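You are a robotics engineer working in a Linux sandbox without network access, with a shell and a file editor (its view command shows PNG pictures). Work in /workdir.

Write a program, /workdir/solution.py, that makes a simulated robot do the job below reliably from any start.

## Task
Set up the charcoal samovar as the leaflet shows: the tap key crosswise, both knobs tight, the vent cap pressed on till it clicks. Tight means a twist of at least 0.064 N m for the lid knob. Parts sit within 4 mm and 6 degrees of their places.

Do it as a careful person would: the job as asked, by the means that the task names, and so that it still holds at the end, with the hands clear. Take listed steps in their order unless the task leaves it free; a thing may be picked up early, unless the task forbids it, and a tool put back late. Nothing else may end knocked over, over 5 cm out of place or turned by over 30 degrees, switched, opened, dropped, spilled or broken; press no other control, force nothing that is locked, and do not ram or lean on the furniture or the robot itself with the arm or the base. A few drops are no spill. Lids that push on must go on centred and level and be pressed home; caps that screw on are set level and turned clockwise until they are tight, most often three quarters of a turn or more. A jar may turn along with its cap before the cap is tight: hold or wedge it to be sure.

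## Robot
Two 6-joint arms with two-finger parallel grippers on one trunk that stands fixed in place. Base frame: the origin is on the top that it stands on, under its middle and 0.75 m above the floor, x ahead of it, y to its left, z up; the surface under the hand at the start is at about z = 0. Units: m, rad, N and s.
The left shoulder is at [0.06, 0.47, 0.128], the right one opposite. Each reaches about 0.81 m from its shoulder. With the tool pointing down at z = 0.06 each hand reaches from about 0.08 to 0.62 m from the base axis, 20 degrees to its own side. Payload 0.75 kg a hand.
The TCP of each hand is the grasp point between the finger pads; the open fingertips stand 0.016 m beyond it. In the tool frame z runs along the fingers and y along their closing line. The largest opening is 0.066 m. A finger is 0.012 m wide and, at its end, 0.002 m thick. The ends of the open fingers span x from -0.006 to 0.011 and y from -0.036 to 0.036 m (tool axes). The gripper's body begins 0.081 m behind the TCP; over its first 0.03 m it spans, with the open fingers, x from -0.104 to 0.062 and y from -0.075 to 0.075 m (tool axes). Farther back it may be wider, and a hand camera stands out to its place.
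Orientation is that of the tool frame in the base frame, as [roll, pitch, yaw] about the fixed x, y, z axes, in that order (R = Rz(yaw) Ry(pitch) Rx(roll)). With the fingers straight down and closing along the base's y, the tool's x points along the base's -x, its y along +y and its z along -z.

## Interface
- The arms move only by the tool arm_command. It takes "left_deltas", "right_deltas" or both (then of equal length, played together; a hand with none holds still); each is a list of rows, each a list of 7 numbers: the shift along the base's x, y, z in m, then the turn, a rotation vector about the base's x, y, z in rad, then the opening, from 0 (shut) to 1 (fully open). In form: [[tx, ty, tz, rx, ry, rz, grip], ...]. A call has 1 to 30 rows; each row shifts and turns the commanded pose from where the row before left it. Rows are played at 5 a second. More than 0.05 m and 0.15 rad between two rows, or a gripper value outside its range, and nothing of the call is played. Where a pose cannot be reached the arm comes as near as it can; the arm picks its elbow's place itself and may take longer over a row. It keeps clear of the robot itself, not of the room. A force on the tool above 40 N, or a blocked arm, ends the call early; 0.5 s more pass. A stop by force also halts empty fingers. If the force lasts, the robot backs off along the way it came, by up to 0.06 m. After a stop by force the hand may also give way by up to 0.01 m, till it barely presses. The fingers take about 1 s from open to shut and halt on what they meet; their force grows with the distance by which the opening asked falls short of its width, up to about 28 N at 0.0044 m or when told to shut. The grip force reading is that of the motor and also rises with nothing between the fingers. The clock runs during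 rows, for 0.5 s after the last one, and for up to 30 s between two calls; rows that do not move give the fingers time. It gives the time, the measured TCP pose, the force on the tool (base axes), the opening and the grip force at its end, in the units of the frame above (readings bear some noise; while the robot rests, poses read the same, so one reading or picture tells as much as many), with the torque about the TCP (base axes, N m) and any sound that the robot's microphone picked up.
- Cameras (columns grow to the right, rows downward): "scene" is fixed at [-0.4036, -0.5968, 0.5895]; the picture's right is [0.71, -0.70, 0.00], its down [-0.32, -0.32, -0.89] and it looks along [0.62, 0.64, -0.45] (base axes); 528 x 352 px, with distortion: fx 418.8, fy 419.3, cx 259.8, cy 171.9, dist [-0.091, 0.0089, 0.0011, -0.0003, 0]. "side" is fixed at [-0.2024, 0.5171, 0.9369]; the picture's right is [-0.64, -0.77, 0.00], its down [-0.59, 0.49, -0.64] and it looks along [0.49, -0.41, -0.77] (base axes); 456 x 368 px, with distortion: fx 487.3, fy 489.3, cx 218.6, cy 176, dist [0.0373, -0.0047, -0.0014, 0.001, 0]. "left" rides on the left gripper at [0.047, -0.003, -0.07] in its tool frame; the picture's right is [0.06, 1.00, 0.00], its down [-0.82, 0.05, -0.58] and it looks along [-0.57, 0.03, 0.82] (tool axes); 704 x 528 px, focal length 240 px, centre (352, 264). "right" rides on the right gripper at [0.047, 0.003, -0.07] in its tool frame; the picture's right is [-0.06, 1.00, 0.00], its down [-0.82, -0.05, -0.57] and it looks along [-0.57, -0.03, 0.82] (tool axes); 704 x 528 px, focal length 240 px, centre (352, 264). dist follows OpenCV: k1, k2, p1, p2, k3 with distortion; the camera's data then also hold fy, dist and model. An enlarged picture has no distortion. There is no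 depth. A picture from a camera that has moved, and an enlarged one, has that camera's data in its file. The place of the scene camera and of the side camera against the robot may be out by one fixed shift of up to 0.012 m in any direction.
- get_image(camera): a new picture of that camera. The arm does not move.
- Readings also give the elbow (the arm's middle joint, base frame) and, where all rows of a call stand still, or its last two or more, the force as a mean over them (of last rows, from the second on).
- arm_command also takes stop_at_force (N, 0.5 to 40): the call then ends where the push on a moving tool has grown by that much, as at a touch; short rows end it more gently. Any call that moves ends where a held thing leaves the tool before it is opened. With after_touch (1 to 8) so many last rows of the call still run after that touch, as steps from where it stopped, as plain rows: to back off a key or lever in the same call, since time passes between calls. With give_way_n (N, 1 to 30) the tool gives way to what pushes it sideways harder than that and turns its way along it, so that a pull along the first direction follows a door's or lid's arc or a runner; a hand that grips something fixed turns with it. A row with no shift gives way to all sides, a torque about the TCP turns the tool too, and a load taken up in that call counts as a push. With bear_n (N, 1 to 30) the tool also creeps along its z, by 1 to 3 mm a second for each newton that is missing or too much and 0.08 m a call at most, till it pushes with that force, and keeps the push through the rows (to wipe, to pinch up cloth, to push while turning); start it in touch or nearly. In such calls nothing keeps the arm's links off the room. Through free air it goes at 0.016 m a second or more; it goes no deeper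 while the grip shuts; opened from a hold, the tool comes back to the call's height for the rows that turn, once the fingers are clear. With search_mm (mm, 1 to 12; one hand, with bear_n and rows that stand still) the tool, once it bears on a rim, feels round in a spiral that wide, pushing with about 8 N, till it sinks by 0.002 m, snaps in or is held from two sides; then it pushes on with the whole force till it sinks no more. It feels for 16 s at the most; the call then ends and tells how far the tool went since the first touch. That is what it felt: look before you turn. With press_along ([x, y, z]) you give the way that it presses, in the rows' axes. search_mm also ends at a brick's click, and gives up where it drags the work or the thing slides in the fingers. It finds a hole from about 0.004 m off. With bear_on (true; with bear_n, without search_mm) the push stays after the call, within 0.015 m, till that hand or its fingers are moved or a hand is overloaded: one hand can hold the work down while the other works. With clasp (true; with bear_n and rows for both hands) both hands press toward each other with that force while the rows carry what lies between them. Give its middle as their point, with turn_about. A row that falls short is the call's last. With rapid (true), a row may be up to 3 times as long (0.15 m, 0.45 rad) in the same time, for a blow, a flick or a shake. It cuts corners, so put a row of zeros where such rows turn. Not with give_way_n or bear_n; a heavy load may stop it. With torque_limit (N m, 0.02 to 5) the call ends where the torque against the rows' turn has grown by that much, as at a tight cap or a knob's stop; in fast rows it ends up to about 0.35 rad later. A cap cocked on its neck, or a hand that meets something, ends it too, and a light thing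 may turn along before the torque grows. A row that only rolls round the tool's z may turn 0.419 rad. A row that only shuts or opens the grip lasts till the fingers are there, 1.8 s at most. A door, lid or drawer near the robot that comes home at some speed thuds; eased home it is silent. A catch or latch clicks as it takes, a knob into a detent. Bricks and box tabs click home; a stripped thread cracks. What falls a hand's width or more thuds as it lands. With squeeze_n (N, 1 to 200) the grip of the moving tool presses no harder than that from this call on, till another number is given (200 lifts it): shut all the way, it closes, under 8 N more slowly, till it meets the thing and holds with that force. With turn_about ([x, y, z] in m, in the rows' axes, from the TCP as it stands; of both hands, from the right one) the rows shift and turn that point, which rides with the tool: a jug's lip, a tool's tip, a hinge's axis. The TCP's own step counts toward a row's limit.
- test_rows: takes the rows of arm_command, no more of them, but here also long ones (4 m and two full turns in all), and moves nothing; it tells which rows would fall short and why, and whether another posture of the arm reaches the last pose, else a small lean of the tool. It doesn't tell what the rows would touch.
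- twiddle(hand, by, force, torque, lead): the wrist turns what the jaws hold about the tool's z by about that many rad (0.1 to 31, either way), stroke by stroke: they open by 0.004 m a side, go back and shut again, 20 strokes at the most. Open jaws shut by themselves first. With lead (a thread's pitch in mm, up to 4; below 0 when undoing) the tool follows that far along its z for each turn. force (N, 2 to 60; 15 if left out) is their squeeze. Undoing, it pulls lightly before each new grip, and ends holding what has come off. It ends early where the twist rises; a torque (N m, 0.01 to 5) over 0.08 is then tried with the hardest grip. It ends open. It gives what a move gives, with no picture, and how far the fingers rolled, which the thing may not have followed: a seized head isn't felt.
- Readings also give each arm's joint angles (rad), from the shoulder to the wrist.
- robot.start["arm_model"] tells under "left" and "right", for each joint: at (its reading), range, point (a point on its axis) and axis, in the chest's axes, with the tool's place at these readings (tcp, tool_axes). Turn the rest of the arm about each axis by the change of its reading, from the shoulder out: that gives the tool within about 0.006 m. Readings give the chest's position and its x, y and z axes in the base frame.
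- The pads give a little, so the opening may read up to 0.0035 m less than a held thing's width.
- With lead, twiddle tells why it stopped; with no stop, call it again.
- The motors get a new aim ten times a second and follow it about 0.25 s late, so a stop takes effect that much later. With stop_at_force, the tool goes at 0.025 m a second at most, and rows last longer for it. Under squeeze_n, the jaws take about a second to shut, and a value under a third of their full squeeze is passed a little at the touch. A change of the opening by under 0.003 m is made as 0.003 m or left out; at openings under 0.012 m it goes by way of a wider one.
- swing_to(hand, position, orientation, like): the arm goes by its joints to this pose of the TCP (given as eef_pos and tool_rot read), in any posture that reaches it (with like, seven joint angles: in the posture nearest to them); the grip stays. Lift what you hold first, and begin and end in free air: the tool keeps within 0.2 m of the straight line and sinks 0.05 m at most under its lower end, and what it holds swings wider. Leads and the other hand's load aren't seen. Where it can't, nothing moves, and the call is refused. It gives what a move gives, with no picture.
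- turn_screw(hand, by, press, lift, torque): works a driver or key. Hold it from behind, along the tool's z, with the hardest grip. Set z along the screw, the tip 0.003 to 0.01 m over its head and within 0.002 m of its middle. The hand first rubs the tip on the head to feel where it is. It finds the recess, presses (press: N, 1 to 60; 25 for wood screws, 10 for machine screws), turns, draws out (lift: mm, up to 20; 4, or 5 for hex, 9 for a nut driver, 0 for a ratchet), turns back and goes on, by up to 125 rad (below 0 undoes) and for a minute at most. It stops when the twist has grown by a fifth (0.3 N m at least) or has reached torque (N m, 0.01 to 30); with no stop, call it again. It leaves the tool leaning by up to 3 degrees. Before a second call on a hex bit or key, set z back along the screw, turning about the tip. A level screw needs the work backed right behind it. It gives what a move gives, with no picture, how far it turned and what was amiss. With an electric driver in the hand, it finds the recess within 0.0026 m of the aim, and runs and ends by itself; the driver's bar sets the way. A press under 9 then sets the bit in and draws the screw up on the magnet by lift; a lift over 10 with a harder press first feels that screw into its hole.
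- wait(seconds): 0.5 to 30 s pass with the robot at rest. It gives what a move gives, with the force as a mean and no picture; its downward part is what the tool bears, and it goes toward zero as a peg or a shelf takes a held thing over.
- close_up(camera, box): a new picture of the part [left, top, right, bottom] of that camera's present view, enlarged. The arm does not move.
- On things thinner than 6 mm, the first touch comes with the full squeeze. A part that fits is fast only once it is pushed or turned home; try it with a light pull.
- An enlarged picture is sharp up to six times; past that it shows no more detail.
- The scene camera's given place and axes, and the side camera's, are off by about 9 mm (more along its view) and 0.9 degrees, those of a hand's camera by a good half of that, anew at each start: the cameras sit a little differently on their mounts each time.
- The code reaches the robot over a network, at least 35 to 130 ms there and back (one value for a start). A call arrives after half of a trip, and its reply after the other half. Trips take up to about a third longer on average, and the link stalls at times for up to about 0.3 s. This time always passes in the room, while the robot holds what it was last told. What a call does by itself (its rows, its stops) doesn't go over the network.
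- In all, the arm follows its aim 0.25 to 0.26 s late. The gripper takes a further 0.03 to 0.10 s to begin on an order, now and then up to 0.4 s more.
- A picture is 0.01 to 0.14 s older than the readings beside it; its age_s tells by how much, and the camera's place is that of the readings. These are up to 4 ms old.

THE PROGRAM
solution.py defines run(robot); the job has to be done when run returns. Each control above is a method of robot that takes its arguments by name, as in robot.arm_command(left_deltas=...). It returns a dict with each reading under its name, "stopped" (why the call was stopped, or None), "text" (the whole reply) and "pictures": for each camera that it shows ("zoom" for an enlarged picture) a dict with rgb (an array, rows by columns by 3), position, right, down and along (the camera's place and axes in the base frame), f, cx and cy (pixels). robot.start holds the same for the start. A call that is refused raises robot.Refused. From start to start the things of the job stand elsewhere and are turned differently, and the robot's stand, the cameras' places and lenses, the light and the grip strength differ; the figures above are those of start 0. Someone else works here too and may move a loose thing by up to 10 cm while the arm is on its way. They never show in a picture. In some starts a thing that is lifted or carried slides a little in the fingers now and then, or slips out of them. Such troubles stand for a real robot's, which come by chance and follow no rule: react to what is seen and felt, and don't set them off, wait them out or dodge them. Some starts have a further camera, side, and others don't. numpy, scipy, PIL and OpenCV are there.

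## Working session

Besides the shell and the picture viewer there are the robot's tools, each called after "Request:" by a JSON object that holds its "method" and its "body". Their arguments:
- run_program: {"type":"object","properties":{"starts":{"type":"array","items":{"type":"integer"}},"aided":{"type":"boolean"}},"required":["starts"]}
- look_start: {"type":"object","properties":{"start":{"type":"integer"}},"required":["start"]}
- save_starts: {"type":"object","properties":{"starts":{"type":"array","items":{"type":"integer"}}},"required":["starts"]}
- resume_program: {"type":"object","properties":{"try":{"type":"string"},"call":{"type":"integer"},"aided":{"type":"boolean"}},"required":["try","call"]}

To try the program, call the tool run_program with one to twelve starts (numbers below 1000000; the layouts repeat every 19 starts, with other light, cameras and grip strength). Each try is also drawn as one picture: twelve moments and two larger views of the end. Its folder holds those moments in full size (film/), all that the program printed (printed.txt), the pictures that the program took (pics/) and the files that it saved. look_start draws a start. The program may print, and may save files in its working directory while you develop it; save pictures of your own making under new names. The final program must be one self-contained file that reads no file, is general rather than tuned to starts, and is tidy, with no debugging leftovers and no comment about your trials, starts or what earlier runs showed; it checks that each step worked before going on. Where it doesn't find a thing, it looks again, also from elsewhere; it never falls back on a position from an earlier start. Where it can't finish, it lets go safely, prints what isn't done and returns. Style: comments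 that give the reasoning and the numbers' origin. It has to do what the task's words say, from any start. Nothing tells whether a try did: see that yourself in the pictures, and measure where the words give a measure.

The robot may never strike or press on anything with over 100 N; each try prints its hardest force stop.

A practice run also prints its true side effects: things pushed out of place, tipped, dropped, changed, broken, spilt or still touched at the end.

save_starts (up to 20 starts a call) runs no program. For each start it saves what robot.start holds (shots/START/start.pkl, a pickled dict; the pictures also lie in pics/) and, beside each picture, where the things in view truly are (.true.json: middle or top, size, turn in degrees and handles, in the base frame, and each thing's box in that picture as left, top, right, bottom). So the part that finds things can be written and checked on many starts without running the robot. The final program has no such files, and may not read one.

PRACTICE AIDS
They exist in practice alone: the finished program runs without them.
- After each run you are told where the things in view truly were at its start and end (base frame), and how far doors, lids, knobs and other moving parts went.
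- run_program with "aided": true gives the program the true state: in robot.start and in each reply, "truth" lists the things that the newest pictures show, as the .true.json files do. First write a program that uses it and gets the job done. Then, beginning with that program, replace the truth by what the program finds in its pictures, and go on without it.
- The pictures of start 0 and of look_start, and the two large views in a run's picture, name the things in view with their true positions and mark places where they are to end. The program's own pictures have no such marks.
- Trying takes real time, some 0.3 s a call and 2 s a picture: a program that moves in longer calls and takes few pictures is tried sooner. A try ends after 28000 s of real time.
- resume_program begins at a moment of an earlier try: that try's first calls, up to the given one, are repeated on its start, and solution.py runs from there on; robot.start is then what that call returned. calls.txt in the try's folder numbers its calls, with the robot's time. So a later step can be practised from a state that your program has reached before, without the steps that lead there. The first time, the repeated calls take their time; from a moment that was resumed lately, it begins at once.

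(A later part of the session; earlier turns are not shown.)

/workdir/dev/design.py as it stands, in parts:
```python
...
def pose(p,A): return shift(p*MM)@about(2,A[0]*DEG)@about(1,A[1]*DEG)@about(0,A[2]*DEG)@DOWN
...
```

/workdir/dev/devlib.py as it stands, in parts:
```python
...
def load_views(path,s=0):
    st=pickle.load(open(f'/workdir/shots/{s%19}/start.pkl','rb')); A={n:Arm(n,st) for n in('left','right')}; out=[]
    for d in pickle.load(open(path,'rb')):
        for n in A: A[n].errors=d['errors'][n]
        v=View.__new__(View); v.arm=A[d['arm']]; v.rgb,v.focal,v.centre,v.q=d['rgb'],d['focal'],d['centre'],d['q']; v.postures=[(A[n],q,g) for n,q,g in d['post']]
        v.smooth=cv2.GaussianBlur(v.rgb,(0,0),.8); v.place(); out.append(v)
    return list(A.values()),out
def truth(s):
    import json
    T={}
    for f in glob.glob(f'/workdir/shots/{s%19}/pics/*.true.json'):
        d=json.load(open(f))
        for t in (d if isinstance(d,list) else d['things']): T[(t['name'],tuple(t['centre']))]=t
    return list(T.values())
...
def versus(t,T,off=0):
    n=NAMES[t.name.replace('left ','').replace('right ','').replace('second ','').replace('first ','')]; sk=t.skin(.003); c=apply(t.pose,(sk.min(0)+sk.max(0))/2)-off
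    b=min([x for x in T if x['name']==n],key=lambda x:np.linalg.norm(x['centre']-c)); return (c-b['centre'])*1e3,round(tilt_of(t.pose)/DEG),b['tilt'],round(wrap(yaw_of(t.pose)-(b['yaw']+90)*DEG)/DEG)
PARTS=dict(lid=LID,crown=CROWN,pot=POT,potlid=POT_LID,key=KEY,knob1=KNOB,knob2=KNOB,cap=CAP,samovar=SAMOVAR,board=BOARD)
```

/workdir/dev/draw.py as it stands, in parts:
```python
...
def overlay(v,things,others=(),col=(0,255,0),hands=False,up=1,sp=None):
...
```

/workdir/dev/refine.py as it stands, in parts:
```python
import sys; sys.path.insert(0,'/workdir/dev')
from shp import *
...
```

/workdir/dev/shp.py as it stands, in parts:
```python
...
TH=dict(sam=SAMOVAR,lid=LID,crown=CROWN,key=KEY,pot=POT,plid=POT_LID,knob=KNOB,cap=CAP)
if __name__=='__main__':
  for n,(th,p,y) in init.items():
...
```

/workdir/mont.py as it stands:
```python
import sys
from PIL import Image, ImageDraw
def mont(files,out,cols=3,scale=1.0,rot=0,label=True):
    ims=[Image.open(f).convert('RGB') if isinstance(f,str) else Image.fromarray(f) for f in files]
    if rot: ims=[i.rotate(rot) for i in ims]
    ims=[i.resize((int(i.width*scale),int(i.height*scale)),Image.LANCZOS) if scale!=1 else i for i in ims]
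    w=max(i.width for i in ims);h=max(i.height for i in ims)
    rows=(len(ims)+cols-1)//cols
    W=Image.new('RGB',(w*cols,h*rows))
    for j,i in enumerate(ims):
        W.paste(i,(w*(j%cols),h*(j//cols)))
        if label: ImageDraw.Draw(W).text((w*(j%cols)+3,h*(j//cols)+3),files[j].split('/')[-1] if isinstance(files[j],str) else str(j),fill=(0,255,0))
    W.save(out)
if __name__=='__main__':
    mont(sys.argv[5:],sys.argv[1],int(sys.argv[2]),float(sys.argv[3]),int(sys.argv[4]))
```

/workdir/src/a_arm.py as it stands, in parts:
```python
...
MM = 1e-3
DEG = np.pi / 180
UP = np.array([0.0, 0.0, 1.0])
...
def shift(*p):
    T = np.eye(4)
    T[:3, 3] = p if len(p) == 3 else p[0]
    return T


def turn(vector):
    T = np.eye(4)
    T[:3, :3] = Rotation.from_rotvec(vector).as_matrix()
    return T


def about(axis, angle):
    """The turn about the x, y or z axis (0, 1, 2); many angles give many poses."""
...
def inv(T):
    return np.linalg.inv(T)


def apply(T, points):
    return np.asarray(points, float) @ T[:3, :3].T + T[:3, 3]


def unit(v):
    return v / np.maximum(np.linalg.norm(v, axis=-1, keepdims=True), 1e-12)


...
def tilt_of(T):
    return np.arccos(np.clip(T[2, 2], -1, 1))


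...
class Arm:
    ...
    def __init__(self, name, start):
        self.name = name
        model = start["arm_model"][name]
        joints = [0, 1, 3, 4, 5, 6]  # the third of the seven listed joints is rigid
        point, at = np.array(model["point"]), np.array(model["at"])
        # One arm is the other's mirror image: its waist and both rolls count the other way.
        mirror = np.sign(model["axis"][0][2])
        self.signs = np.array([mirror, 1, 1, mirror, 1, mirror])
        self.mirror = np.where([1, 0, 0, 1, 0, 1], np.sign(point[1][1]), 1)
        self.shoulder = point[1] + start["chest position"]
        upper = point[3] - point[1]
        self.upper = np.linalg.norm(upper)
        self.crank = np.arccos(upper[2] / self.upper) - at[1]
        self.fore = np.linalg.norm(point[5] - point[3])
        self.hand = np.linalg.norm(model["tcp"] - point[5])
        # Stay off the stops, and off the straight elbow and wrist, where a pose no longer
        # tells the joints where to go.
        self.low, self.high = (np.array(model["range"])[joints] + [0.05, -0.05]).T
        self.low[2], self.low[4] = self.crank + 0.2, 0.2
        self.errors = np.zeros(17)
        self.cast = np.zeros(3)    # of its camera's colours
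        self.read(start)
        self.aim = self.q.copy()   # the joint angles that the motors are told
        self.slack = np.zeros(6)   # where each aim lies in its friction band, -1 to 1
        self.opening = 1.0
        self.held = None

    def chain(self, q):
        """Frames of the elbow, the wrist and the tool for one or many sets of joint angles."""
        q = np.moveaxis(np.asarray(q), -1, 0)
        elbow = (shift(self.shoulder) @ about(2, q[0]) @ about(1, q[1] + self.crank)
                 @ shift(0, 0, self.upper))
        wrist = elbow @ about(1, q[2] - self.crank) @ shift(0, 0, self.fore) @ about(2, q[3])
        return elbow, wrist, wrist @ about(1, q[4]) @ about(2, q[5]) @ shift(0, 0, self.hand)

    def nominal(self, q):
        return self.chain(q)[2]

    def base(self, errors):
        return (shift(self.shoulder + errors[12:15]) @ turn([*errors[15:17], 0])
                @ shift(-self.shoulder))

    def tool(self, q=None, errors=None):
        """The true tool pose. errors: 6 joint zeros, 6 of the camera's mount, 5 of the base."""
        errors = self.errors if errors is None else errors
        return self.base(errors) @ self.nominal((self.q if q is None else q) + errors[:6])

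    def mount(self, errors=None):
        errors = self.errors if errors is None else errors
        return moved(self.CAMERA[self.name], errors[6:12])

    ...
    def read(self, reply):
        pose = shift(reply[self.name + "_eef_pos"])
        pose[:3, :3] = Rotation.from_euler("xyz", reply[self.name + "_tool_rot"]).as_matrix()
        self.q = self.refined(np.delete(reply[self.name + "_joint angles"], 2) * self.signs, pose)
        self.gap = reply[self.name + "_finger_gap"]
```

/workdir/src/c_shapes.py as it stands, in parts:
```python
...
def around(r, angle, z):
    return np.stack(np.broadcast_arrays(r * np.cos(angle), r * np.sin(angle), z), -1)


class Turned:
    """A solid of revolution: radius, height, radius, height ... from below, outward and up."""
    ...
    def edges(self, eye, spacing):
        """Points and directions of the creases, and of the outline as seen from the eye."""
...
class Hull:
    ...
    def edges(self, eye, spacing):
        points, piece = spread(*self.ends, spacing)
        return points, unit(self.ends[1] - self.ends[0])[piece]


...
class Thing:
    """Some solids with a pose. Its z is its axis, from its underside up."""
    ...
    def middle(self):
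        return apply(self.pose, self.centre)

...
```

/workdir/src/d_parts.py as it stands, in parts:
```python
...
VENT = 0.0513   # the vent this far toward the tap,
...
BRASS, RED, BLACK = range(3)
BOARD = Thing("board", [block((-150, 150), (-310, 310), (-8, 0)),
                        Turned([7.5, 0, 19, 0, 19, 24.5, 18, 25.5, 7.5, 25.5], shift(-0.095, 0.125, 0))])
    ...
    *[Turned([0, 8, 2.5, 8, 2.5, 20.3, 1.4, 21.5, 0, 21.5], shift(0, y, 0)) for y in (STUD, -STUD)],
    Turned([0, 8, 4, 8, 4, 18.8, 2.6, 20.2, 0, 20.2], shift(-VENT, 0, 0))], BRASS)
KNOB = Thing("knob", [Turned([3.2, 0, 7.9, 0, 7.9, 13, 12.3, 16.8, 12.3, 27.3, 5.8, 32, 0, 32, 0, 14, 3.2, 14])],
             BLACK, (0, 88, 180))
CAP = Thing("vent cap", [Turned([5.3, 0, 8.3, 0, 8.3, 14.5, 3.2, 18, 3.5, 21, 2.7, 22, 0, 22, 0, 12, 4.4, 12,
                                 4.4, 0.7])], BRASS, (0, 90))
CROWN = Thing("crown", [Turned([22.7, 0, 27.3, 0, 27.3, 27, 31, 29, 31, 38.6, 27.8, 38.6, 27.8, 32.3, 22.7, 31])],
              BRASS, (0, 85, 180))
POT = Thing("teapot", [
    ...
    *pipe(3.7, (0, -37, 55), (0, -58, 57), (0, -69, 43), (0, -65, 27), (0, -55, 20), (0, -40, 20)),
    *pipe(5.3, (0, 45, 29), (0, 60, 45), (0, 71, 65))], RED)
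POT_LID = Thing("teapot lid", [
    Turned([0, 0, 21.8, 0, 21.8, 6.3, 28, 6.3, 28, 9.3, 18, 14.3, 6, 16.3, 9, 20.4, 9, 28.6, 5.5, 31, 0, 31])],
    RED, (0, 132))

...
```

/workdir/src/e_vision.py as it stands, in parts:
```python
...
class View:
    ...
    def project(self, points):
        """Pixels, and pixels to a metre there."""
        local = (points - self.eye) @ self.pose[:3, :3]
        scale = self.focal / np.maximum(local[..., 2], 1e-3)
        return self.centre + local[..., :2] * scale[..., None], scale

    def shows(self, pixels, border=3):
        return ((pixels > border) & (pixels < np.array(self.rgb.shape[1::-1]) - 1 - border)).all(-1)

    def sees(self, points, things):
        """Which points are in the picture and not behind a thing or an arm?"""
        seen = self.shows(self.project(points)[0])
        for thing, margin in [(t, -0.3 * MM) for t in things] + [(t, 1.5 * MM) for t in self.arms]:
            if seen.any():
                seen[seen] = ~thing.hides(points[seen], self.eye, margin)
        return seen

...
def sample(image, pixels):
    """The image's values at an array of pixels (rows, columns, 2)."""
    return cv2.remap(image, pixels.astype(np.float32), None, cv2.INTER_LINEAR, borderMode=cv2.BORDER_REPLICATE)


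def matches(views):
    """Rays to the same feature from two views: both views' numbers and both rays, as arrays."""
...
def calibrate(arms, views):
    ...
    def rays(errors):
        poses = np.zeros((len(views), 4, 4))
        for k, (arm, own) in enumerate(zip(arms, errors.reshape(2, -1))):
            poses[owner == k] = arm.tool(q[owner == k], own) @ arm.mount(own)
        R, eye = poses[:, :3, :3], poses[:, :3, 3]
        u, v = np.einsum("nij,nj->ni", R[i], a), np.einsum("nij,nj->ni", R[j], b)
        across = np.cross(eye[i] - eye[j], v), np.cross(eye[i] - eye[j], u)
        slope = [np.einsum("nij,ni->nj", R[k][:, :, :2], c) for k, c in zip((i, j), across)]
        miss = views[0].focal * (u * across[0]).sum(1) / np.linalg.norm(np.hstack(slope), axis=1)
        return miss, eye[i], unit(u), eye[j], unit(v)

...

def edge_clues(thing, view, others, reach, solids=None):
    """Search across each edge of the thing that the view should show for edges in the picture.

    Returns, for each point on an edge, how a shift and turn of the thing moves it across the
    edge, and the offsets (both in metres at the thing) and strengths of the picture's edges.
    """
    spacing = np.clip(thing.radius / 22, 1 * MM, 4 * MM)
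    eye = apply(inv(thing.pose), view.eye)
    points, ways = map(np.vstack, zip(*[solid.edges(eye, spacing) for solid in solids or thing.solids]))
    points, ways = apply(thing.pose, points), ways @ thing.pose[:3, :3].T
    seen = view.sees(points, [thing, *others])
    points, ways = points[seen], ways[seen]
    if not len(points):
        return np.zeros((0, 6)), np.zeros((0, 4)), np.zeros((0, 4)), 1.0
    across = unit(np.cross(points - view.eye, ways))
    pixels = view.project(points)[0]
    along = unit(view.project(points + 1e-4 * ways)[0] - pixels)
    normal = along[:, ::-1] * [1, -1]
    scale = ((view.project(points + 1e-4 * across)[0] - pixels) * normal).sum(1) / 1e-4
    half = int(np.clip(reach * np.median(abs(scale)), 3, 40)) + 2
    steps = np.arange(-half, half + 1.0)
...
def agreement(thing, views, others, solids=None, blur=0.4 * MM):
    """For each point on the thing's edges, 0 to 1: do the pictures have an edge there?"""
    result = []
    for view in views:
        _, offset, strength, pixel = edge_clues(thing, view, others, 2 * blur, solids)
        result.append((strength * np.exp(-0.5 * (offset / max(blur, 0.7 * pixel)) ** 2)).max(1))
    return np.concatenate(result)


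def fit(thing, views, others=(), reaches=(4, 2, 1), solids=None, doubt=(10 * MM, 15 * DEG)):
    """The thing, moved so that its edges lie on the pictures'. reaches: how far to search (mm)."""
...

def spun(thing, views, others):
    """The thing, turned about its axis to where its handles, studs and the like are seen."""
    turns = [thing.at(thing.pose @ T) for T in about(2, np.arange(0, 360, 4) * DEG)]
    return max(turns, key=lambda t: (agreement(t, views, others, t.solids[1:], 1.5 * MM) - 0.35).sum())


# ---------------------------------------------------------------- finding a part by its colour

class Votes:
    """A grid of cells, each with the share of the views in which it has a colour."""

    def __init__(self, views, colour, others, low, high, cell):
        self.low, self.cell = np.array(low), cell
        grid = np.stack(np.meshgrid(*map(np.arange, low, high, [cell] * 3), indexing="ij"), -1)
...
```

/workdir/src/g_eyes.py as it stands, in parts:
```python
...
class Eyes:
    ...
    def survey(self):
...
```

```bash
cd /workdir && cat > dev/cal3.py <<'E'
import sys; sys.path.insert(0,'/workdir/dev')
from draw import *
np.set_printoptions(precision=1)
def missf(poses,i,j,a,b):
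    R, eye = poses[:, :3, :3], poses[:, :3, 3]
    u, v = np.einsum("nij,nj->ni", R[i], a), np.einsum("nij,nj->ni", R[j], b)
    across = np.cross(eye[i] - eye[j], v), np.cross(eye[i] - eye[j], u)
    slope = [np.einsum("nij,ni->nj", R[k][:, :, :2], c) for k, c in zip((i, j), across)]
    return 240 * (u * across[0]).sum(1) / np.linalg.norm(np.hstack(slope), axis=1)
def grav(arm,q):
    def U(q):
        e,w,t=arm.chain(q); s=arm.shoulder[2]
        return 9.81*(0.8*(0.7*e[2,3]+.3*s)+0.75*(e[2,3]+w[2,3])/2+0.75*(t@[-.005,0,-.12,1])[2])
    return np.array([(U(q+d)-U(q-d))/2e-4 for d in np.eye(6)*1e-4])
def load(r):
    arms,V=load_views(f'runs/{r}/survey.pkl',int(r[9:])); f=f'runs/{r}/m.pkl'
    if not os.path.exists(f): pickle.dump(matches(V),open(f,'wb'))
    i,j,a,b=pickle.load(open(f,'rb')); m=missf(np.array([v.pose for v in V]),i,j,a,b); k=abs(m)<8
    return arms,V,i[k],j[k],a[k],b[k]
exp0=np.array([1.5 * DEG, 0.5 * DEG, 0.5 * DEG] + [4 * DEG] * 3 + [5 * MM] * 3 + [0.4 * DEG] * 3+ [1 * MM] * 3 + [0.2 * DEG] * 2)
def solve(D,kind,sig):
    arms,V,i,j,a,b=D; own=np.array([arms.index(v.arm) for v in V]); q=np.array([v.q for v in V]); G=np.array([grav(v.arm,v.q) for v in V])
    prev=np.vstack([q[:1],q[:-1]]); n=len(sig)
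    def res(x):
        P=np.zeros((len(V),4,4)); aa,bb=a.copy(),b.copy()
        for k,(arm,e) in enumerate(zip(arms,x.reshape(2,-1))):
            s=own==k; y=e[17:]; qq=q[s].copy()
            if kind=='gain': qq=qq+y*(qq-qq.mean(0))
            if kind=='sin': qq=qq+y[:6]*np.sin(qq)+y[6:]*np.cos(qq)
            if kind=='sin2': qq=qq+y[:6]*np.sin(2*qq)+y[6:]*np.cos(2*qq)
            if kind=='grav': qq=qq-y*G[s]
            if kind=='gsign': qq=qq-y*np.tanh(G[s]/.02)
            if kind=='dir': qq=qq+y*np.sign(q-prev)[s]
            if kind=='links':
                el=(shift(arm.shoulder)@about(2,qq[:,0]+e[0])@shift(y[0:3])@turn(y[3:6])@about(1,qq[:,1]+e[1]+arm.crank)@shift(0,0,arm.upper)@shift(y[6:9])@turn(y[9:12]))
                T=el@about(1,qq[:,2]+e[2]-arm.crank)@shift(0,0,arm.fore)@shift(y[12:15])@turn(y[15:18])@about(2,qq[:,3]+e[3])@shift(y[18:21])@turn(y[21:24])@about(1,qq[:,4]+e[4])@shift(y[24:27])@turn(y[27:30])@about(2,qq[:,5]+e[5])@shift(0,0,arm.hand)
                P[s]=arm.base(e)@T@arm.mount(e)
            else: P[s]=arm.tool(qq,e[:17])@arm.mount(e[:17])
            if kind=='lens':
                for z,w in((aa,i),(bb,j)):
                    m=own[w]==k; r2=(z[m,:2]**2).sum(1,keepdims=True); z[m,:2]=z[m,:2]*(1+y[0]+y[1]*r2)+y[2:4]
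        return missf(P,i,j,aa,bb)
    x=np.concatenate([np.r_[arm.errors,np.zeros(n)] for arm in arms]); ex=np.tile(np.r_[exp0,sig],2)
    for scale in (2,1,1,.6,.6,.4,.4,.4,.3,.3):
        m=res(x); J=np.transpose([res(x+d)-m for d in np.eye(len(x))*1e-6])/1e-6
        w=.1/(scale**2+m**2)*(abs(m)<5*scale); x=x-np.linalg.solve(J.T*w@J+np.diag(ex**-2.),J.T@(w*m)+x/ex**2)
    return np.exp(-.5*(res(x)/.3)**2).sum(),x.reshape(2,-1)
K={'none':[],'gain':[.01]*6,'sin':[.01]*12,'sin2':[.01]*12,'grav':[.01]*6,'gsign':[.01]*6,'dir':[.01]*6,'links':([.002]*3+[.005]*3)*5,'lens':[.02,.02,.02,.02]}
if __name__=='__main__':
  for r in sys.argv[1:]:
    D=load(r); out={k:solve(D,k,np.array(s)) for k,s in K.items()}; print(r,{k:round(v[0]) for k,v in out.items()})
    best=max(out,key=lambda k:out[k][0]); print(best,out[best][1][:,17:]*1e3,out[best][1][:,12:15]*1e3)
E
export OMP_NUM_THREADS=1; (python3 dev/cal3.py 013_start8 013_start0 013_start13 > /tmp/o1 2>&1 & python3 dev/cal3.py 013_start1 013_start3 013_start12 > /tmp/o2 2>&1; wait); cat /tmp/o1 /tmp/o2
```

```text
013_start8 {'none': 915, 'gain': 1114, 'sin': 1184, 'sin2': 1159, 'grav': 1009, 'gsign': 949, 'dir': 1006, 'links': 1340, 'lens': 957}
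links [[ 1.1 -0.5  0.2 -3.4  1.6 -0.   0.6 -0.5 -2.4 -0.6  0.5 -0.1  1.  -0.5 -3.4  1.3 -1.4 -0.1  0.8  1.  -3.4  0.2 -0.2 -0.1  3.7  1.   0.1  6.2 -0.2 -0.2]
 [-1.3  0.2 -0.2 -0.2  2.2  0.3  0.6  0.2 -1.8 -0.7  1.  -0.5  1.5  0.2 -0.5 -0.5 -1.8 -0.3 -0.5 -0.2 -0.5  0.3 -0.1 -0.3  0.3 -0.2  0.1 -1.1 -0.1 -0.1]] [[ 0.   0.6  0.1]
 [-0.  -0.6 -0.1]]
013_start0 {'none': 1715, 'gain': 1745, 'sin': 1767, 'sin2': 1771, 'grav': 1737, 'gsign': 1726, 'dir': 1735, 'links': 1775, 'lens': 1728}
links [[-0.1 -0.2  0.2 -0.9  0.1 -0.4  0.  -0.2  0.2  1.3 -0.  -0.9  0.3 -0.2  0.4  0.  -0.6  0.1 -0.2  0.1  0.4  0.3  0.   0.1  0.2  0.1 -1.2  0.6  0.   0.2]
 [ 0.5  0.2 -0.2 -1.2 -0.2 -0.2 -0.4  0.2 -0.   0.8  0.5  0.8 -0.   0.2  0.3 -0.4  0.6 -0.  -0.1 -0.1  0.3 -1.3  0.1 -0.  -0.1 -0.1 -0.1  1.2  0.1  0.2]] [[-0.  -0.1  0. ]
 [ 0.   0.1 -0. ]]
013_start13 {'none': 1602, 'gain': 1614, 'sin': 1663, 'sin2': 1690, 'grav': 1607, 'gsign': 1634, 'dir': 1651, 'links': 1692, 'lens': 1602}
links [[-0.2 -0.3  0.1 -0.1  0.6 -0.2  0.5 -0.3  1.8 -0.  -0.3  0.3 -0.2 -0.3  0.8  0.8 -0.   0.3 -0.2 -0.5  0.8  0.   0.1  0.3 -0.  -0.5 -0.3  0.6  0.1  0.2]
 [-0.9  0.2 -0.1 -1.7  0.3  0.8  0.7  0.2  0.7 -0.4 -1.1 -0.8  0.5  0.2 -0.1 -0.3 -2.  -0.2  0.1 -0.1 -0.1  0.5 -0.1 -0.2 -0.6 -0.1  1.2 -1.5 -0.1  0.2]] [[ 0.  -0.3  0. ]
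 [-0.   0.3 -0. ]]
013_start1 {'none': 1190, 'gain': 1217, 'sin': 1225, 'sin2': 1234, 'grav': 1208, 'gsign': 1215, 'dir': 1202, 'links': 1237, 'lens': 1201}
links [[ 0.7 -0.  -0.5 -0.6  0.4  0.   0.5 -0.   0.4 -0.5 -0.6  1.2 -0.3 -0.  -0.  -1.1 -0.   0.1 -0.3  0.  -0.   1.   0.2  0.1  0.2  0.  -1.   0.2  0.2  0.2]
 [ 0.1  0.1  0.5 -0.2  0.2  0.1  0.4  0.1 -0.1  0.1 -0.6  0.7 -0.3  0.1  0.1 -0.6 -0.   0.1 -0.1  0.   0.1  0.2 -0.1  0.1 -0.5  0.  -0.5  2.2 -0.1 -0.3]] [[ 0.   0.  -0.1]
 [-0.  -0.   0.1]]
013_start3 {'none': 2399, 'gain': 2425, 'sin': 2459, 'sin2': 2463, 'grav': 2425, 'gsign': 2425, 'dir': 2431, 'links': 2467, 'lens': 2418}
links [[ 0.5  0.1 -0.7 -0.6 -0.2 -0.1  0.1  0.1  1.  -1.1 -0.3  0.2 -0.8  0.1  0.3  0.   1.1  0.2  0.  -0.1  0.3 -0.5  0.1  0.2 -0.2 -0.1  0.1 -0.4  0.1 -0.2]
 [-0.4  0.1  0.7 -0.4  0.8  0.4  0.5  0.1 -0.5 -0.2 -0.2  0.6  0.1  0.1  0.2 -1.  -0.3 -0.1  0.8  0.1  0.2 -0.6 -0.  -0.1 -0.5  0.1  0.8  0.3 -0.   0.1]] [[ 0.  -0.1 -0.2]
 [-0.   0.1  0.2]]
013_start12 {'none': 1285, 'gain': 1306, 'sin': 1308, 'sin2': 1310, 'grav': 1305, 'gsign': 1297, 'dir': 1300, 'links': 1318, 'lens': 1294}
links [[-0.2 -0.1 -0.3  0.1 -0.3 -0.9 -0.1 -0.1 -0.5  0.6 -0.1  0.5  0.5 -0.1  0.1  0.3 -1.   0.3 -0.4  0.   0.1 -0.  -0.1  0.3  0.1  0.  -0.4  1.2 -0.1 -0.2]
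 [-0.9  0.2  0.3 -0.5  0.2 -0.6  0.4  0.2 -0.1 -0.  -0.6  0.8  0.9  0.2  0.3 -0.8 -2.2  0.2  0.  -0.2  0.3  0.1  0.1  0.2  0.2 -0.2 -0.2 -0.5  0.1  0.1]] [[-0.1 -0.  -0.1]
 [ 0.1  0.   0.1]]
```

```bash
cd /workdir && cat > /tmp/c.py <<'E'
import sys; sys.path.insert(0,'/workdir/dev')
from draw import *
for s in range(19):
    st=pickle.load(open(f'shots/{s}/start.pkl','rb')); o=[]
    for n in('left','right'):
        a=Arm(n,st); q=np.delete(st[n+'_joint angles'],2)*a.signs
        o+=[np.array([a.upper*1e3,a.fore*1e3,a.hand*1e3,a.crank*1e3]),(a.nominal(q)[:3,3]-st[n+'_eef_pos'])*1e3]
    print(s,*o)
st=pickle.load(open(f'shots/8/start.pkl','rb')); print(st['arm_model']['left'])
E
python3 /tmp/c.py
```

```text
0 [305.86 300.01 199.81 195.82] [-0.25 -0.27  0.23] [305.92 299.97 199.71 195.94] [-0.14  0.03  0.1 ]
1 [305.9  299.91 199.71 196.15] [0.07 0.12 0.31] [305.92 300.03 199.71 195.82] [-0.31  0.27 -0.57]
2 [305.93 300.08 199.81 195.86] [-0.09  0.41  0.25] [305.87 299.97 199.81 474.85] [84.94  0.2  -0.16]
3 [305.86 299.99 199.72 196.04] [ 0.06 -0.04  0.06] [305.86 299.97 199.82 195.88] [-0.13 -0.27 -0.06]
4 [305.88 300.01 199.72 195.81] [-0.45  0.2  -0.21] [305.92 299.98 199.71 195.73] [-0.3  -0.2   0.37]
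5 [305.89 300.05 199.81 195.96] [ 0.15 -0.08 -0.05] [305.89 299.98 199.71 195.99] [ 0.06 -0.25 -0.  ]
6 [305.91 300.02 199.81 195.92] [ 0.22  0.28 -0.18] [305.89 300.   199.71 196.08] [-0.24  0.22 -0.1 ]
7 [305.86 300.01 199.71 195.77] [-0.43  0.08 -0.41] [305.9  300.08 199.81 195.68] [ 0.04 -0.3   0.12]
8 [305.89 300.   199.81 441.27] [74.43 -0.04  0.  ] [305.9  299.96 199.81 201.26] [ 1.25  0.68 -0.12]
9 [305.91 299.99 199.81 195.92] [ 0.01 -0.24  0.27] [305.83 300.08 199.72 195.89] [ 0.01  0.47 -0.54]
10 [305.89 299.96 199.71 196.12] [-0.24  0.5   0.21] [305.87 299.93 199.81 196.12] [-0.02  0.71 -0.02]
11 [305.91 300.04 199.81 195.85] [ 0.08 -0.18 -0.44] [305.88 300.02 199.81 195.93] [-0.07 -0.18 -0.69]
12 [305.87 300.04 199.71 196.09] [ 0.04 -0.35  0.34] [305.89 300.04 199.73 195.86] [ 0.64  0.16 -0.28]
13 [305.92 299.92 199.71 196.01] [ 0.22 -0.38 -0.06] [305.92 299.98 199.71 195.76] [-0.21 -0.11 -0.09]
14 [305.89 300.02 199.71 386.61] [ 50.4  -29.13  -0.07] [305.87 300.04 199.71 474.68] [85.04  0.18 -0.  ]
15 [305.9  299.94 199.71 195.94] [-0.14  0.39  0.25] [305.9  299.99 199.82 195.76] [-0.1   0.01 -0.5 ]
16 [305.86 300.07 199.81 196.  ] [-0.08  0.11 -0.02] [305.84 300.   199.71 195.98] [-0.36 -0.02  0.21]
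17 [305.91 300.03 199.71 195.81] [-0.17 -0.13  0.56] [305.92 299.98 199.72 195.94] [-0.36  0.24 -0.27]
18 [305.87 299.93 199.72 195.9 ] [-0.23  0.29  0.04] [305.9  299.96 199.71 195.95] [-0.05 -0.08  0.  ]
{'at': [-0.00175, -0.3187, 0.0, 1.51774, 0.00122, 1.95058, -0.00524], 'range': [[-3.05433, 3.05433], [-1.81514, 1.22173], [0.0, 0.0], [0.03491, 3.10669], [-3.05433, 3.05433], [-1.8326, 2.19911], [-3.05433, 3.05433]], 'point': [[0.06, 0.47, -0.048], [0.06, 0.47, 0.0], [0.06, 0.47, 0.0], [0.0226, 0.4699, 0.3036], [0.2089, 0.4703, 0.3762], [0.3021, 0.4704, 0.4126], [0.3012, 0.4703, 0.3078]], 'axis': [[0.0, 0.0, -1.0], [-0.0017, 1.0, 0.0], [0.0, 0.0, 0.0], [-0.0017, 1.0, 0.0], [-0.9317, -0.0016, -0.3632], [-0.0013, 1.0, -0.0011], [0.008, 0.0011, 1.0]], 'slides': [False, False, False, False, False, False, False], 'tcp': [0.3006, 0.4702, 0.2128], 'tool_axes': [[-1.0, 0.0031, 0.0072], [0.0031, 1.0, -0.0011], [-0.0072, -0.0011, -1.0]]}
```

```bash
cd /workdir && python3 - <<'E'
p='src/a_arm.py'; s=open(p).read()
s=s.replace("self.crank = np.arccos(upper[2] / self.upper) - at[1]","self.crank = np.arctan2(upper @ np.cross(model[\"axis\"][1], UP), upper[2]) - at[1]")
open(p,'w').write(s)
p='src/d_parts.py'; s=open(p).read()
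s=s.replace("shift(-VENT, 0, 0))], BRASS)","shift(-VENT, 0, 0))], BRASS, (0, 7))")
s=s.replace("BLACK, (0, 88, 180))","BLACK, (0, 79, 92, 105, 180))").replace("BRASS, (0, 90))","BRASS, (0, 78, 90, 102))").replace("BRASS, (0, 85, 180))","BRASS, (0, 14, 85, 180))")
s=s.replace("(0, 71, 65))], RED)","(0, 71, 65))], RED, (0, 12))").replace("RED, (0, 132))","RED, (0, 18, 132))")
open(p,'w').write(s)
p='src/e_vision.py'; s=open(p).read()
s=s.replace('''def edge_clues(thing, view, others, reach, solids=None):''','''def outline(thing, view, others, spacing, solids=None):
    """Points and directions of those edges of the thing that the view should show."""
    eye = apply(inv(thing.pose), view.eye)
    points, ways = map(np.vstack, zip(*[solid.edges(eye, spacing) for solid in solids or thing.solids]))
    points, ways = apply(thing.pose, points), ways @ thing.pose[:3, :3].T
    seen = view.sees(points, [thing, *others])
    return points[seen], ways[seen]


def edge_clues(thing, view, others, reach, solids=None):''')
s=s.replace('''    spacing = np.clip(thing.radius / 22, 1 * MM, 4 * MM)
    eye = apply(inv(thing.pose), view.eye)
    points, ways = map(np.vstack, zip(*[solid.edges(eye, spacing) for solid in solids or thing.solids]))
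    points, ways = apply(thing.pose, points), ways @ thing.pose[:3, :3].T
    seen = view.sees(points, [thing, *others])
    points, ways = points[seen], ways[seen]
''','''    points, ways = outline(thing, view, others, np.clip(thing.radius / 22, 1 * MM, 4 * MM), solids)
''')
s=s.replace('''# ---------------------------------------------------------------- finding a part by its colour
''','''def edge_maps(view, zoom):
    """The picture, shrunk, as eight maps: is there an edge near here that runs this way?"""
    small = cv2.resize(view.rgb, None, fx=zoom, fy=zoom, interpolation=cv2.INTER_AREA).astype(np.float32)
    small = cv2.GaussianBlur(small, (0, 0), 0.5)
    x, y = (cv2.Sobel(small, -1, *order) / 4 / (small.mean(2, keepdims=True) + 40) for order in ((1, 0), (0, 1)))
    square = (x * x + y * y).sum(2) + 1e-9
    strength = np.clip((np.sqrt(square) - 0.06) / 0.2, 0, 1)
    maps = [strength * (((y * np.cos(angle) - x * np.sin(angle)) ** 2).sum(2) / square) ** 4
            for angle in np.arange(8) * np.pi / 8]
    return np.array([cv2.GaussianBlur(cv2.dilate(m.astype(np.float32), np.ones((3, 3))), (0, 0), 1) for m in maps])


def search(guesses, views, others, span):
    """Slide each guess by up to span (x, y, z) to where its edges match best; best first."""
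    thing = guesses[0]
    cell = np.clip(thing.radius / 30, 0.5 * MM, 2.5 * MM)
    shifts = np.array(list(itertools.product(*[np.arange(-s, s + cell, 1.5 * cell) for s in span])))
    scores = np.zeros((len(guesses), len(shifts)))
    for view in views:
        centre, scale = view.project(thing.middle)
        zoom = min(1, 1 / (scale * cell))
        offsets = np.rint((view.project(thing.middle + shifts)[0] - centre) * zoom).astype(int).clip(-70, 70)
        reach = abs(offsets).max() + 1
        maps = np.pad(edge_maps(view, zoom), [(0, 0), (reach, reach + 1), (reach, reach + 1)])
        windows = np.lib.stride_tricks.sliding_window_view(maps, (2 * reach + 1,) * 2, (1, 2))
        for score, guess in zip(scores, guesses):
            points, ways = outline(guess, view, others, 5 * cell)
            pixels = view.project(points)[0]
            along = view.project(points + 1e-4 * ways)[0] - pixels
            way = np.rint(np.arctan2(along[:, 1], along[:, 0]) * 8 / np.pi).astype(int) % 8
            column, row = ((pixels + 0.5) * zoom).astype(int).T
            total = windows[way, row, column].sum(0) / (len(way) + 5)
            score += total[offsets[:, 1] + reach, offsets[:, 0] + reach]
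    return [guesses[k].at(shift(shifts[scores[k].argmax()]) @ guesses[k].pose) for k in np.argsort(-scores.max(1))]


def ways_to_lie(thing, place, floor):
    """The thing on the floor at this place (x, y), in each way that it may have come to rest."""
    skin, guesses = thing.skin(thing.radius / 6), []
    for tilt in thing.tilts:
        count = 36 if abs(np.sin(tilt)) > 0.5 or not (thing.round or tilt) else 8 if abs(np.sin(tilt)) > 0.1 else 1
        for yaw in np.arange(count) * 2 * np.pi / count:
            T = about(2, yaw) @ about(1, tilt) @ shift(-thing.centre)
            guesses.append(thing.at(shift(*place, floor - apply(T, skin)[:, 2].min()) @ T))
    return guesses


def recognise(guesses, views, others, span):
    """The best fit that one of the guesses leads to, and how well the pictures agree with it."""
    best = (0, guesses[0])
    for guess in search(guesses, views, others, span)[:5]:
        thing = fit(guess, views, others, np.array([2.5, 1.6, 1]) * np.clip(guess.radius / 0.025, 1, 2.5))
        if len(thing.solids) > 2 and tilt_of(thing.pose) < 30 * DEG and not best[0]:
            thing = spun(thing, views, others)
        thing = fit(thing, views, others, (1.5, 1))
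        best = max(best, (agreement(thing, views, others).mean(), thing), key=lambda pair: pair[0])
        if best[0] > 0.7:
            break
    return best


# ---------------------------------------------------------------- finding a part by its colour
''')
s=s.replace("        result.append((strength * np.exp(-0.5 * (offset / max(blur, 0.7 * pixel)) ** 2)).max(1))\n    return np.concatenate(result)","        result.append((strength * np.exp(-0.5 * (offset / max(blur, 0.7 * pixel)) ** 2)).max(1))\n    return np.concatenate(result)").replace("    result = []\n    for view in views:\n        _, offset","    result = [np.zeros(3)]  # a thing that is hardly seen is not confirmed\n    for view in views:\n        _, offset")
open(p,'w').write(s)
E
cat > /tmp/a.py <<'E'
import sys; sys.path.insert(0,'/workdir/dev')
from draw import *
np.set_printoptions(precision=1)
for s in map(int,sys.argv[1:]):
    d=f'runs/013_start{s}/'; arms,V=load_views(d+'survey.pkl',s); T=truth(s); t0=time.time()
    R={n:PARTS[n].at(p) for n,p in pickle.load(open(d+'rough.pkl','rb')).items() if n in PARTS}; off=versus(R['samovar'],T)[0]*MM; floor=R['board'].pose[2,3]-.008
    for n in 'lid crown pot potlid key knob1 knob2 cap'.split():
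        A,vs=load_views(d+n+'.pkl',s)
        others=[t for k,t in R.items() if k not in(n,'board')]+[Thing('stand',BOARD.solids[1:]).at(R['board'].pose)]
        sp=.012+.2*R[n].radius
        a,f=recognise(ways_to_lie(R[n],R[n].middle[:2],floor+.005),vs,others,(sp,sp,.007)); R[n]=f
        print(s,'%-7s'%n,*versus(f,T,off),round(a,2),round(time.time()-t0))
E
export OMP_NUM_THREADS=1; (python3 /tmp/a.py 0 3 > /tmp/o1 2>&1 & python3 /tmp/a.py 12 1 13 > /tmp/o2 2>&1; wait); cat /tmp/o1 /tmp/o2
```

```text
0 lid     [ 0.9 -1.   2.9] 0 0 -1 0.62 4
0 crown   [ 1.4 -0.6 -0.2] 0 0 -73 0.72 5
0 pot     [-2.4 -1.5  0.5] 0 0 0 0.56 7
0 potlid  [-1.3  0.1  1.1] 0 0 -54 0.88 8
0 key     [ 0.6 -0.3  0.6] 0 0 0 0.78 8
0 knob1   [-0.9 -0.3  0.6] 92 93 -90 0.78 10
0 knob2   [-1.1 -0.5  0.8] 92 93 -91 0.75 11
0 cap     [-0.1 -0.   0.9] 82 81 16 0.86 12
3 lid     [-2.3  0.7  2.6] 0 0 -180 0.58 4
3 crown   [-3.  -0.5  0.1] 15 15 169 0.71 4
3 pot     [ 2.8 -0.7  0.2] 0 0 0 0.55 7
3 potlid  [ 1.6 -0.7  0.6] 0 0 85 0.84 7
3 key     [-2.9 -1.   0.4] 104 103 173 0.75 8
3 knob1   [ 1.  -1.3  0.9] 93 93 -17 0.76 9
3 knob2   [18.  -4.2 10.1] 8 93 117 0.06 11
3 cap     [ 0.4 -0.5  0.5] 0 0 0 0.87 12
12 lid     [ 0.6 -0.5  3.7] 0 0 0 0.65 3
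12 crown   [1.1 0.5 0.5] 12 13 -158 0.7 5
12 pot     [-3.9 -2.3  2.6] 12 12 -1 0.6 7
12 potlid  [-2.3 -0.   2.1] 0 0 136 0.86 8
12 key     [1.  0.2 0.7] 104 103 -9 0.77 8
12 knob1   [ 0.2 -0.1  0.5] 92 93 -4 0.76 9
12 knob2   [-2.1 -0.6  2.3] 92 93 -18 0.72 11
12 cap     [ 0.6 -0.1  1.1] 89 88 4 0.78 12
1 lid     [-3.8  0.3  2.9] 0 0 0 0.65 4
1 crown   [-2.9 -1.6  0.7] 13 13 43 0.74 4
1 pot     [2.1 2.5 0.6] 1 0 0 0.53 7
1 potlid  [ 3.  -1.1  0.8] 0 0 -127 0.79 7
1 key     [-1.5 -0.7  1.2] 1 0 -180 0.76 8
1 knob1   [ 1.5 -1.7  1. ] 0 0 0 0.75 9
1 knob2   [-2.2 -0.2  0.5] 92 93 -89 0.75 10
1 cap     [ 1.7 -1.2  0.2] 91 90 -54 0.79 11
13 lid     [-4.7  0.8  4. ] 7 7 1 0.59 4
13 crown   [-4.1 -1.2  0.7] 1 0 -171 0.65 5
13 pot     [ 0.8 -0.4  1.8] 0 0 1 0.57 7
13 potlid  [ 2.6 -3.2  1.8] 0 0 143 0.81 8
13 key     [-2.7 -0.5  1.6] 0 0 1 0.75 8
13 knob1   [-2.  -1.7  0.7] 93 93 -90 0.67 10
13 knob2   [ 1.1 -2.9  1.3] 92 93 -89 0.75 11
13 cap     [ 1.1 -3.2  1. ] 91 90 -98 0.83 12
```

```bash
cd /workdir && python3 - <<'E'
p='src/e_vision.py'; s=open(p).read()
a=s.index('def spun'); b=s.index('def edge_maps')
s=s[:a]+'''def spun(thing, views, others):
    """The thing, turned about its axis to where its handles, studs and the like are seen."""
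    def merit(twin, blur):
        return (agreement(twin, views, others, twin.solids[1:], blur) - 0.3).sum()

    best = max([thing.at(thing.pose @ T) for T in about(2, np.arange(0, 360, 4) * DEG)],
               key=lambda twin: merit(twin, 1.5 * MM))
    # Pairs of studs and handles look the same half a turn on; only a close fit tells which it is.
    return max([fit(best.at(best.pose @ about(2, angle)), views, others, (3, 2, 1.5, 1)) for angle in (0, np.pi)],
               key=lambda twin: merit(twin, 0.5 * MM))


'''+s[b:]
a=s.index('def recognise'); b=s.index('# ---------------------------------------------------------------- finding a part by its colour')
s=s[:a]+'''def recognise(guesses, views, others, span):
    """The best fit that one of the guesses leads to, and how well the pictures agree with it."""
    best, merit = guesses[0], 0
    for guess in search(guesses, views, others, span)[:5]:
        thing = fit(guess, views, others, [*np.array([2.5, 1.6, 1]) * np.clip(guess.radius / 0.025, 1, 2.5), 1.5, 1])
        score = agreement(thing, views, others).mean()
        if score > merit:
            best, merit = thing, score
        if merit > 0.7:
            break
    if len(best.solids) > 2:
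        best = spun(best, views, others)
    return best, agreement(best, views, others).mean()


'''+s[b:]
open(p,'w').write(s)
E
cat > /tmp/c.py <<'E'
import sys; sys.path.insert(0,'/workdir/dev')
from draw import *
ims=[]
for s in (3,12):
    d=f'runs/013_start{s}/'; T=truth(s)
    R={n:PARTS[n].at(p) for n,p in pickle.load(open(d+'rough.pkl','rb')).items() if n in PARTS}; off=versus(R['samovar'],T)[0]*MM; floor=R['board'].pose[2,3]-.008
    A,vs=load_views(d+'lid.pkl',s); n='lid'; sp=.025
    f,a=recognise(ways_to_lie(R[n],R[n].middle[:2],floor+.005),vs,[],(sp,sp,.007)); print(versus(f,T,off),a,(inv(R['board'].pose)@f.pose)[:3,3]*1e3,[agreement(f.at(f.pose@about(2,x)),vs,[],f.solids[3:]).mean() for x in(0,np.pi)])
    for v in vs[:3]:
        u=v.project(f.middle)[0]*1.6; im=overlay(v,[f],up=1.6,sp=.004); x,y=np.clip(u-[310,270],0,None).astype(int); ims.append(im[y:y+540,x:x+620])
mont(ims,'v/a.png',3)
E
python3 /tmp/c.py
```

```text
(array([-2.4 ,  0.64,  2.65]), 0, 0, 0) 0.591682104588784 [ 59.49 222.68   4.55] [np.float64(0.3761322017681403), np.float64(0.09201808512261803)]
(array([ 0.58, -0.52,  3.68]), 0, 0, 0) 0.650481291013691 [ 81.76 258.97   4.76] [np.float64(0.44110377977356124), np.float64(0.10677979999648315)]
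```

View /workdir/v/a.png

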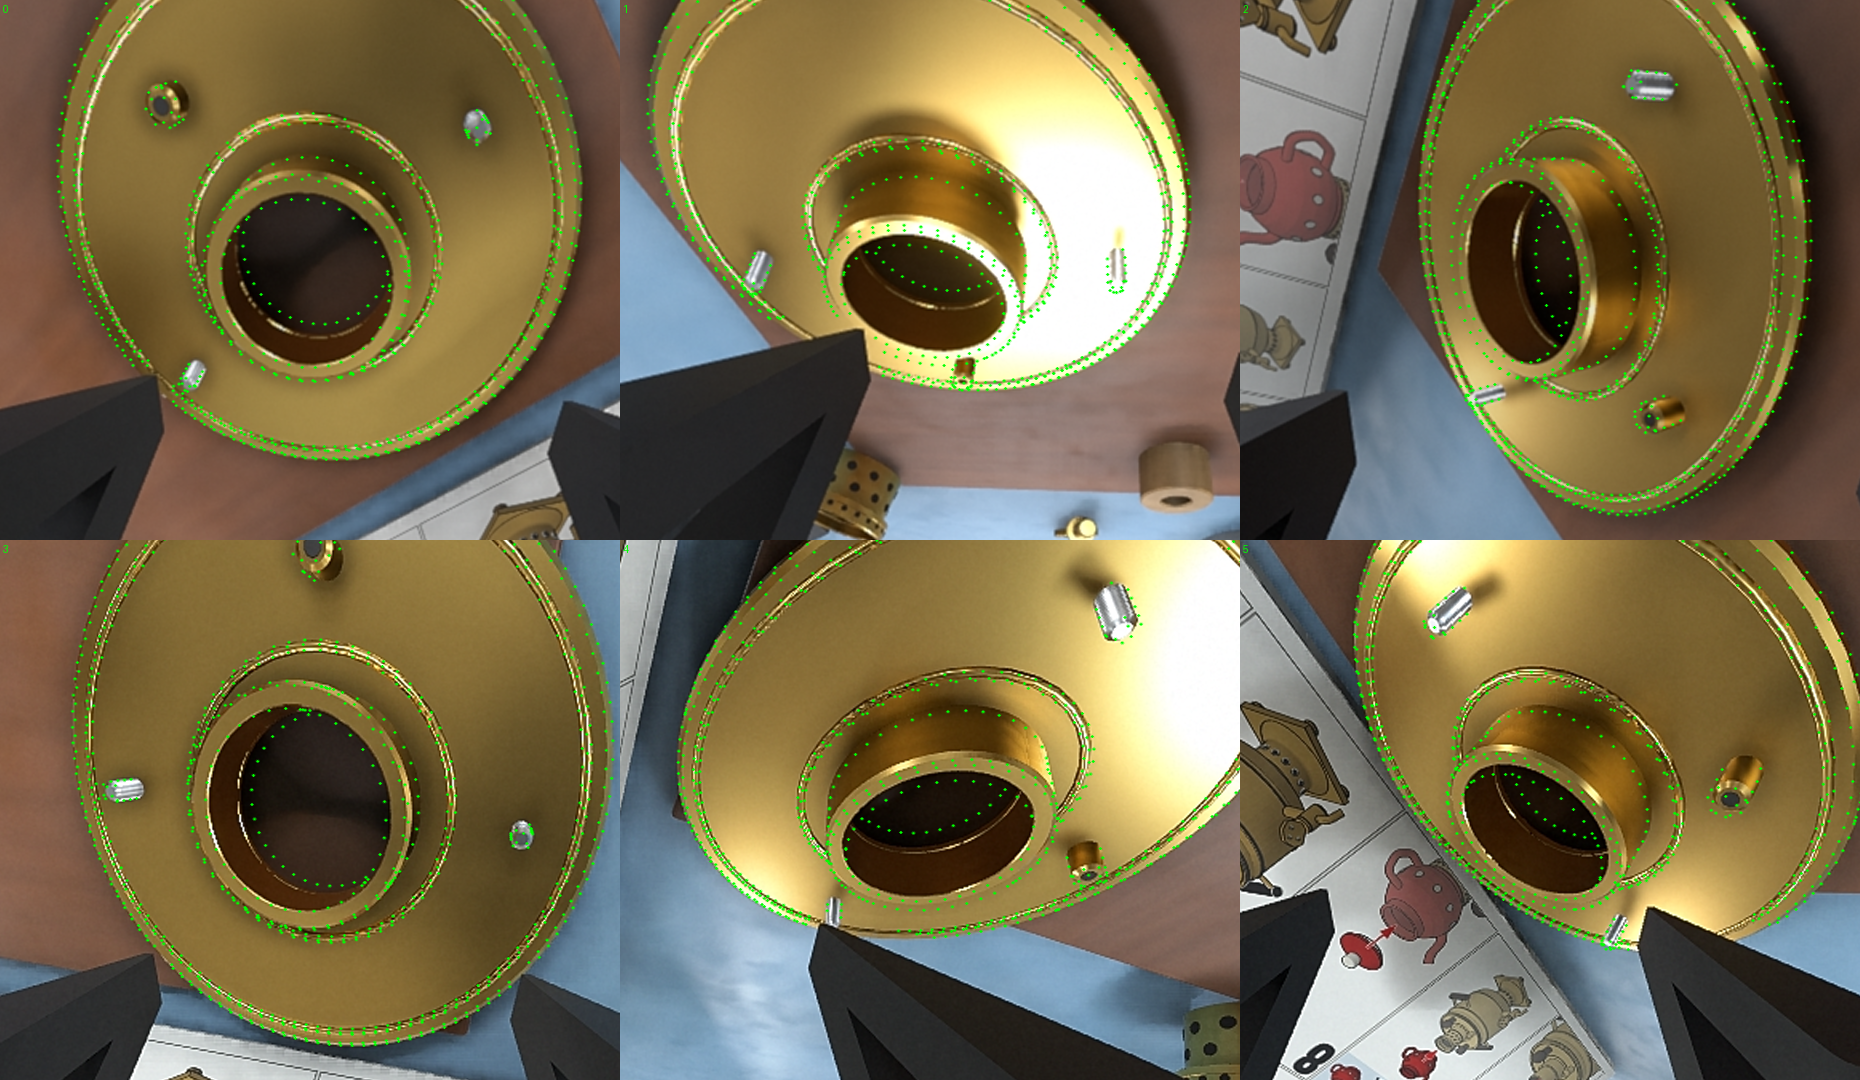

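```bash
cd /workdir && cat > dev/rings.py <<'E'
import sys; sys.path.insert(0,'/workdir/dev')
from draw import *
def rings(pairs,rr,zz,res=.1,at=np.eye(4),occl=None):
    r=np.arange(*rr,res); z=np.arange(zz[1],zz[0],-res); tot=np.zeros((len(z),len(r))); n=np.zeros_like(tot)+1e-9
    for t,v in pairs:
        g=cv2.GaussianBlur(v.rgb.astype(np.float32),(0,0),.6); gx,gy=(cv2.Sobel(g,-1,*o)/4/(g.mean(2,keepdims=True)+40) for o in((1,0),(0,1))); T=t.pose@at
        for a in np.arange(0,6.28,.15):
            P=apply(T,around(r[None]*MM,a,z[:,None]*MM)); u=v.project(P)[0]; c=P[len(z)//2,len(r)//2]; d=unit(v.project(c+1e-4*T[:3,:3]@around(1,a+np.pi/2,0))[0]-v.project(c)[0])
            s=np.linalg.norm(sample(gy,u)*d[0]-sample(gx,u)*d[1],axis=2); ok=v.shows(u); tot+=np.minimum(s,.25)*ok; n+=ok
    im=tot/n; im=np.clip((im-np.percentile(im,5))/(np.percentile(im,99.9)-np.percentile(im,5)),0,1)**1.5
    im=np.dstack([(im*255).astype(np.uint8)]*3); im=cv2.resize(im,None,fx=2,fy=2); f=lambda p:np.rint(np.c_[(p[:,0]-rr[0])/res*2,(zz[1]-p[:,1])/res*2]).astype(np.int32)
    for x in range(int(rr[0]),int(rr[1]),2): cv2.putText(im,str(x),tuple(f(np.array([[x,zz[1]]]))[0]+[0,12]),0,.35,(0,255,255)); cv2.line(im,tuple(f(np.array([[x,zz[1]]]))[0]),tuple(f(np.array([[x,zz[1]-1]]))[0]),(0,255,255))
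    for x in range(int(zz[0]),int(zz[1]),2): cv2.putText(im,str(x),tuple(f(np.array([[rr[0],x]]))[0]+[8,4]),0,.35,(0,255,255)); cv2.line(im,tuple(f(np.array([[rr[0],x]]))[0]),tuple(f(np.array([[rr[0]+.3,x]]))[0]),(0,255,255))
    return im,f
E
cat > /tmp/c.py <<'E'
import sys; sys.path.insert(0,'/workdir/dev')
from rings import *
pairs=[]
top=Thing('t',[Turned([22.5,20,27.6,20,27.6,27.8,26.8,28.6,22.5,28.6])]+LID.solids[1:])
for s in (0,3,12,1,13):
    d=f'runs/013_start{s}/'; T=truth(s)
    R={n:PARTS[n].at(p) for n,p in pickle.load(open(d+'rough.pkl','rb')).items() if n in PARTS}; off=versus(R['samovar'],T)[0]*MM; floor=R['board'].pose[2,3]-.008
    A,vs=load_views(d+'lid.pkl',s); n='lid'; sp=.025
    f,a=recognise(ways_to_lie(R[n],R[n].middle[:2],floor+.005),vs,[],(sp,sp,.007))
    t=fit(top.at(f.pose@shift(0,0,-.003)),vs,[],(1.5,1,1),doubt=(.003,.1*DEG)); print((inv(f.pose)@t.pose)[:3,3]*1e3,versus(LID.at(t.pose),T,off)[0]); pairs+=[(f.at(f.pose@shift(0,0,(inv(f.pose)@t.pose)[2,3])),v) for v in vs]
im,f=rings(pairs,(18,78),(-2,32)); cv2.polylines(im,[f(LID.solids[0].outline*1e3)],True,(0,160,0)); mont([im],'v/a.png',1)
E
python3 /tmp/c.py
```

```text
[ 0.02  0.06 -2.89] [ 0.96 -0.89 -0.04]
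[ 0.03  0.07 -2.91] [-2.37  0.72 -0.25]
[ 0.1  -0.02 -2.7 ] [ 0.68 -0.55  0.97]
[-0.13 -0.   -2.58] [-3.87  0.24  0.41]
[-0.24  0.03 -2.82] [-4.91  0.59  1.18]
```

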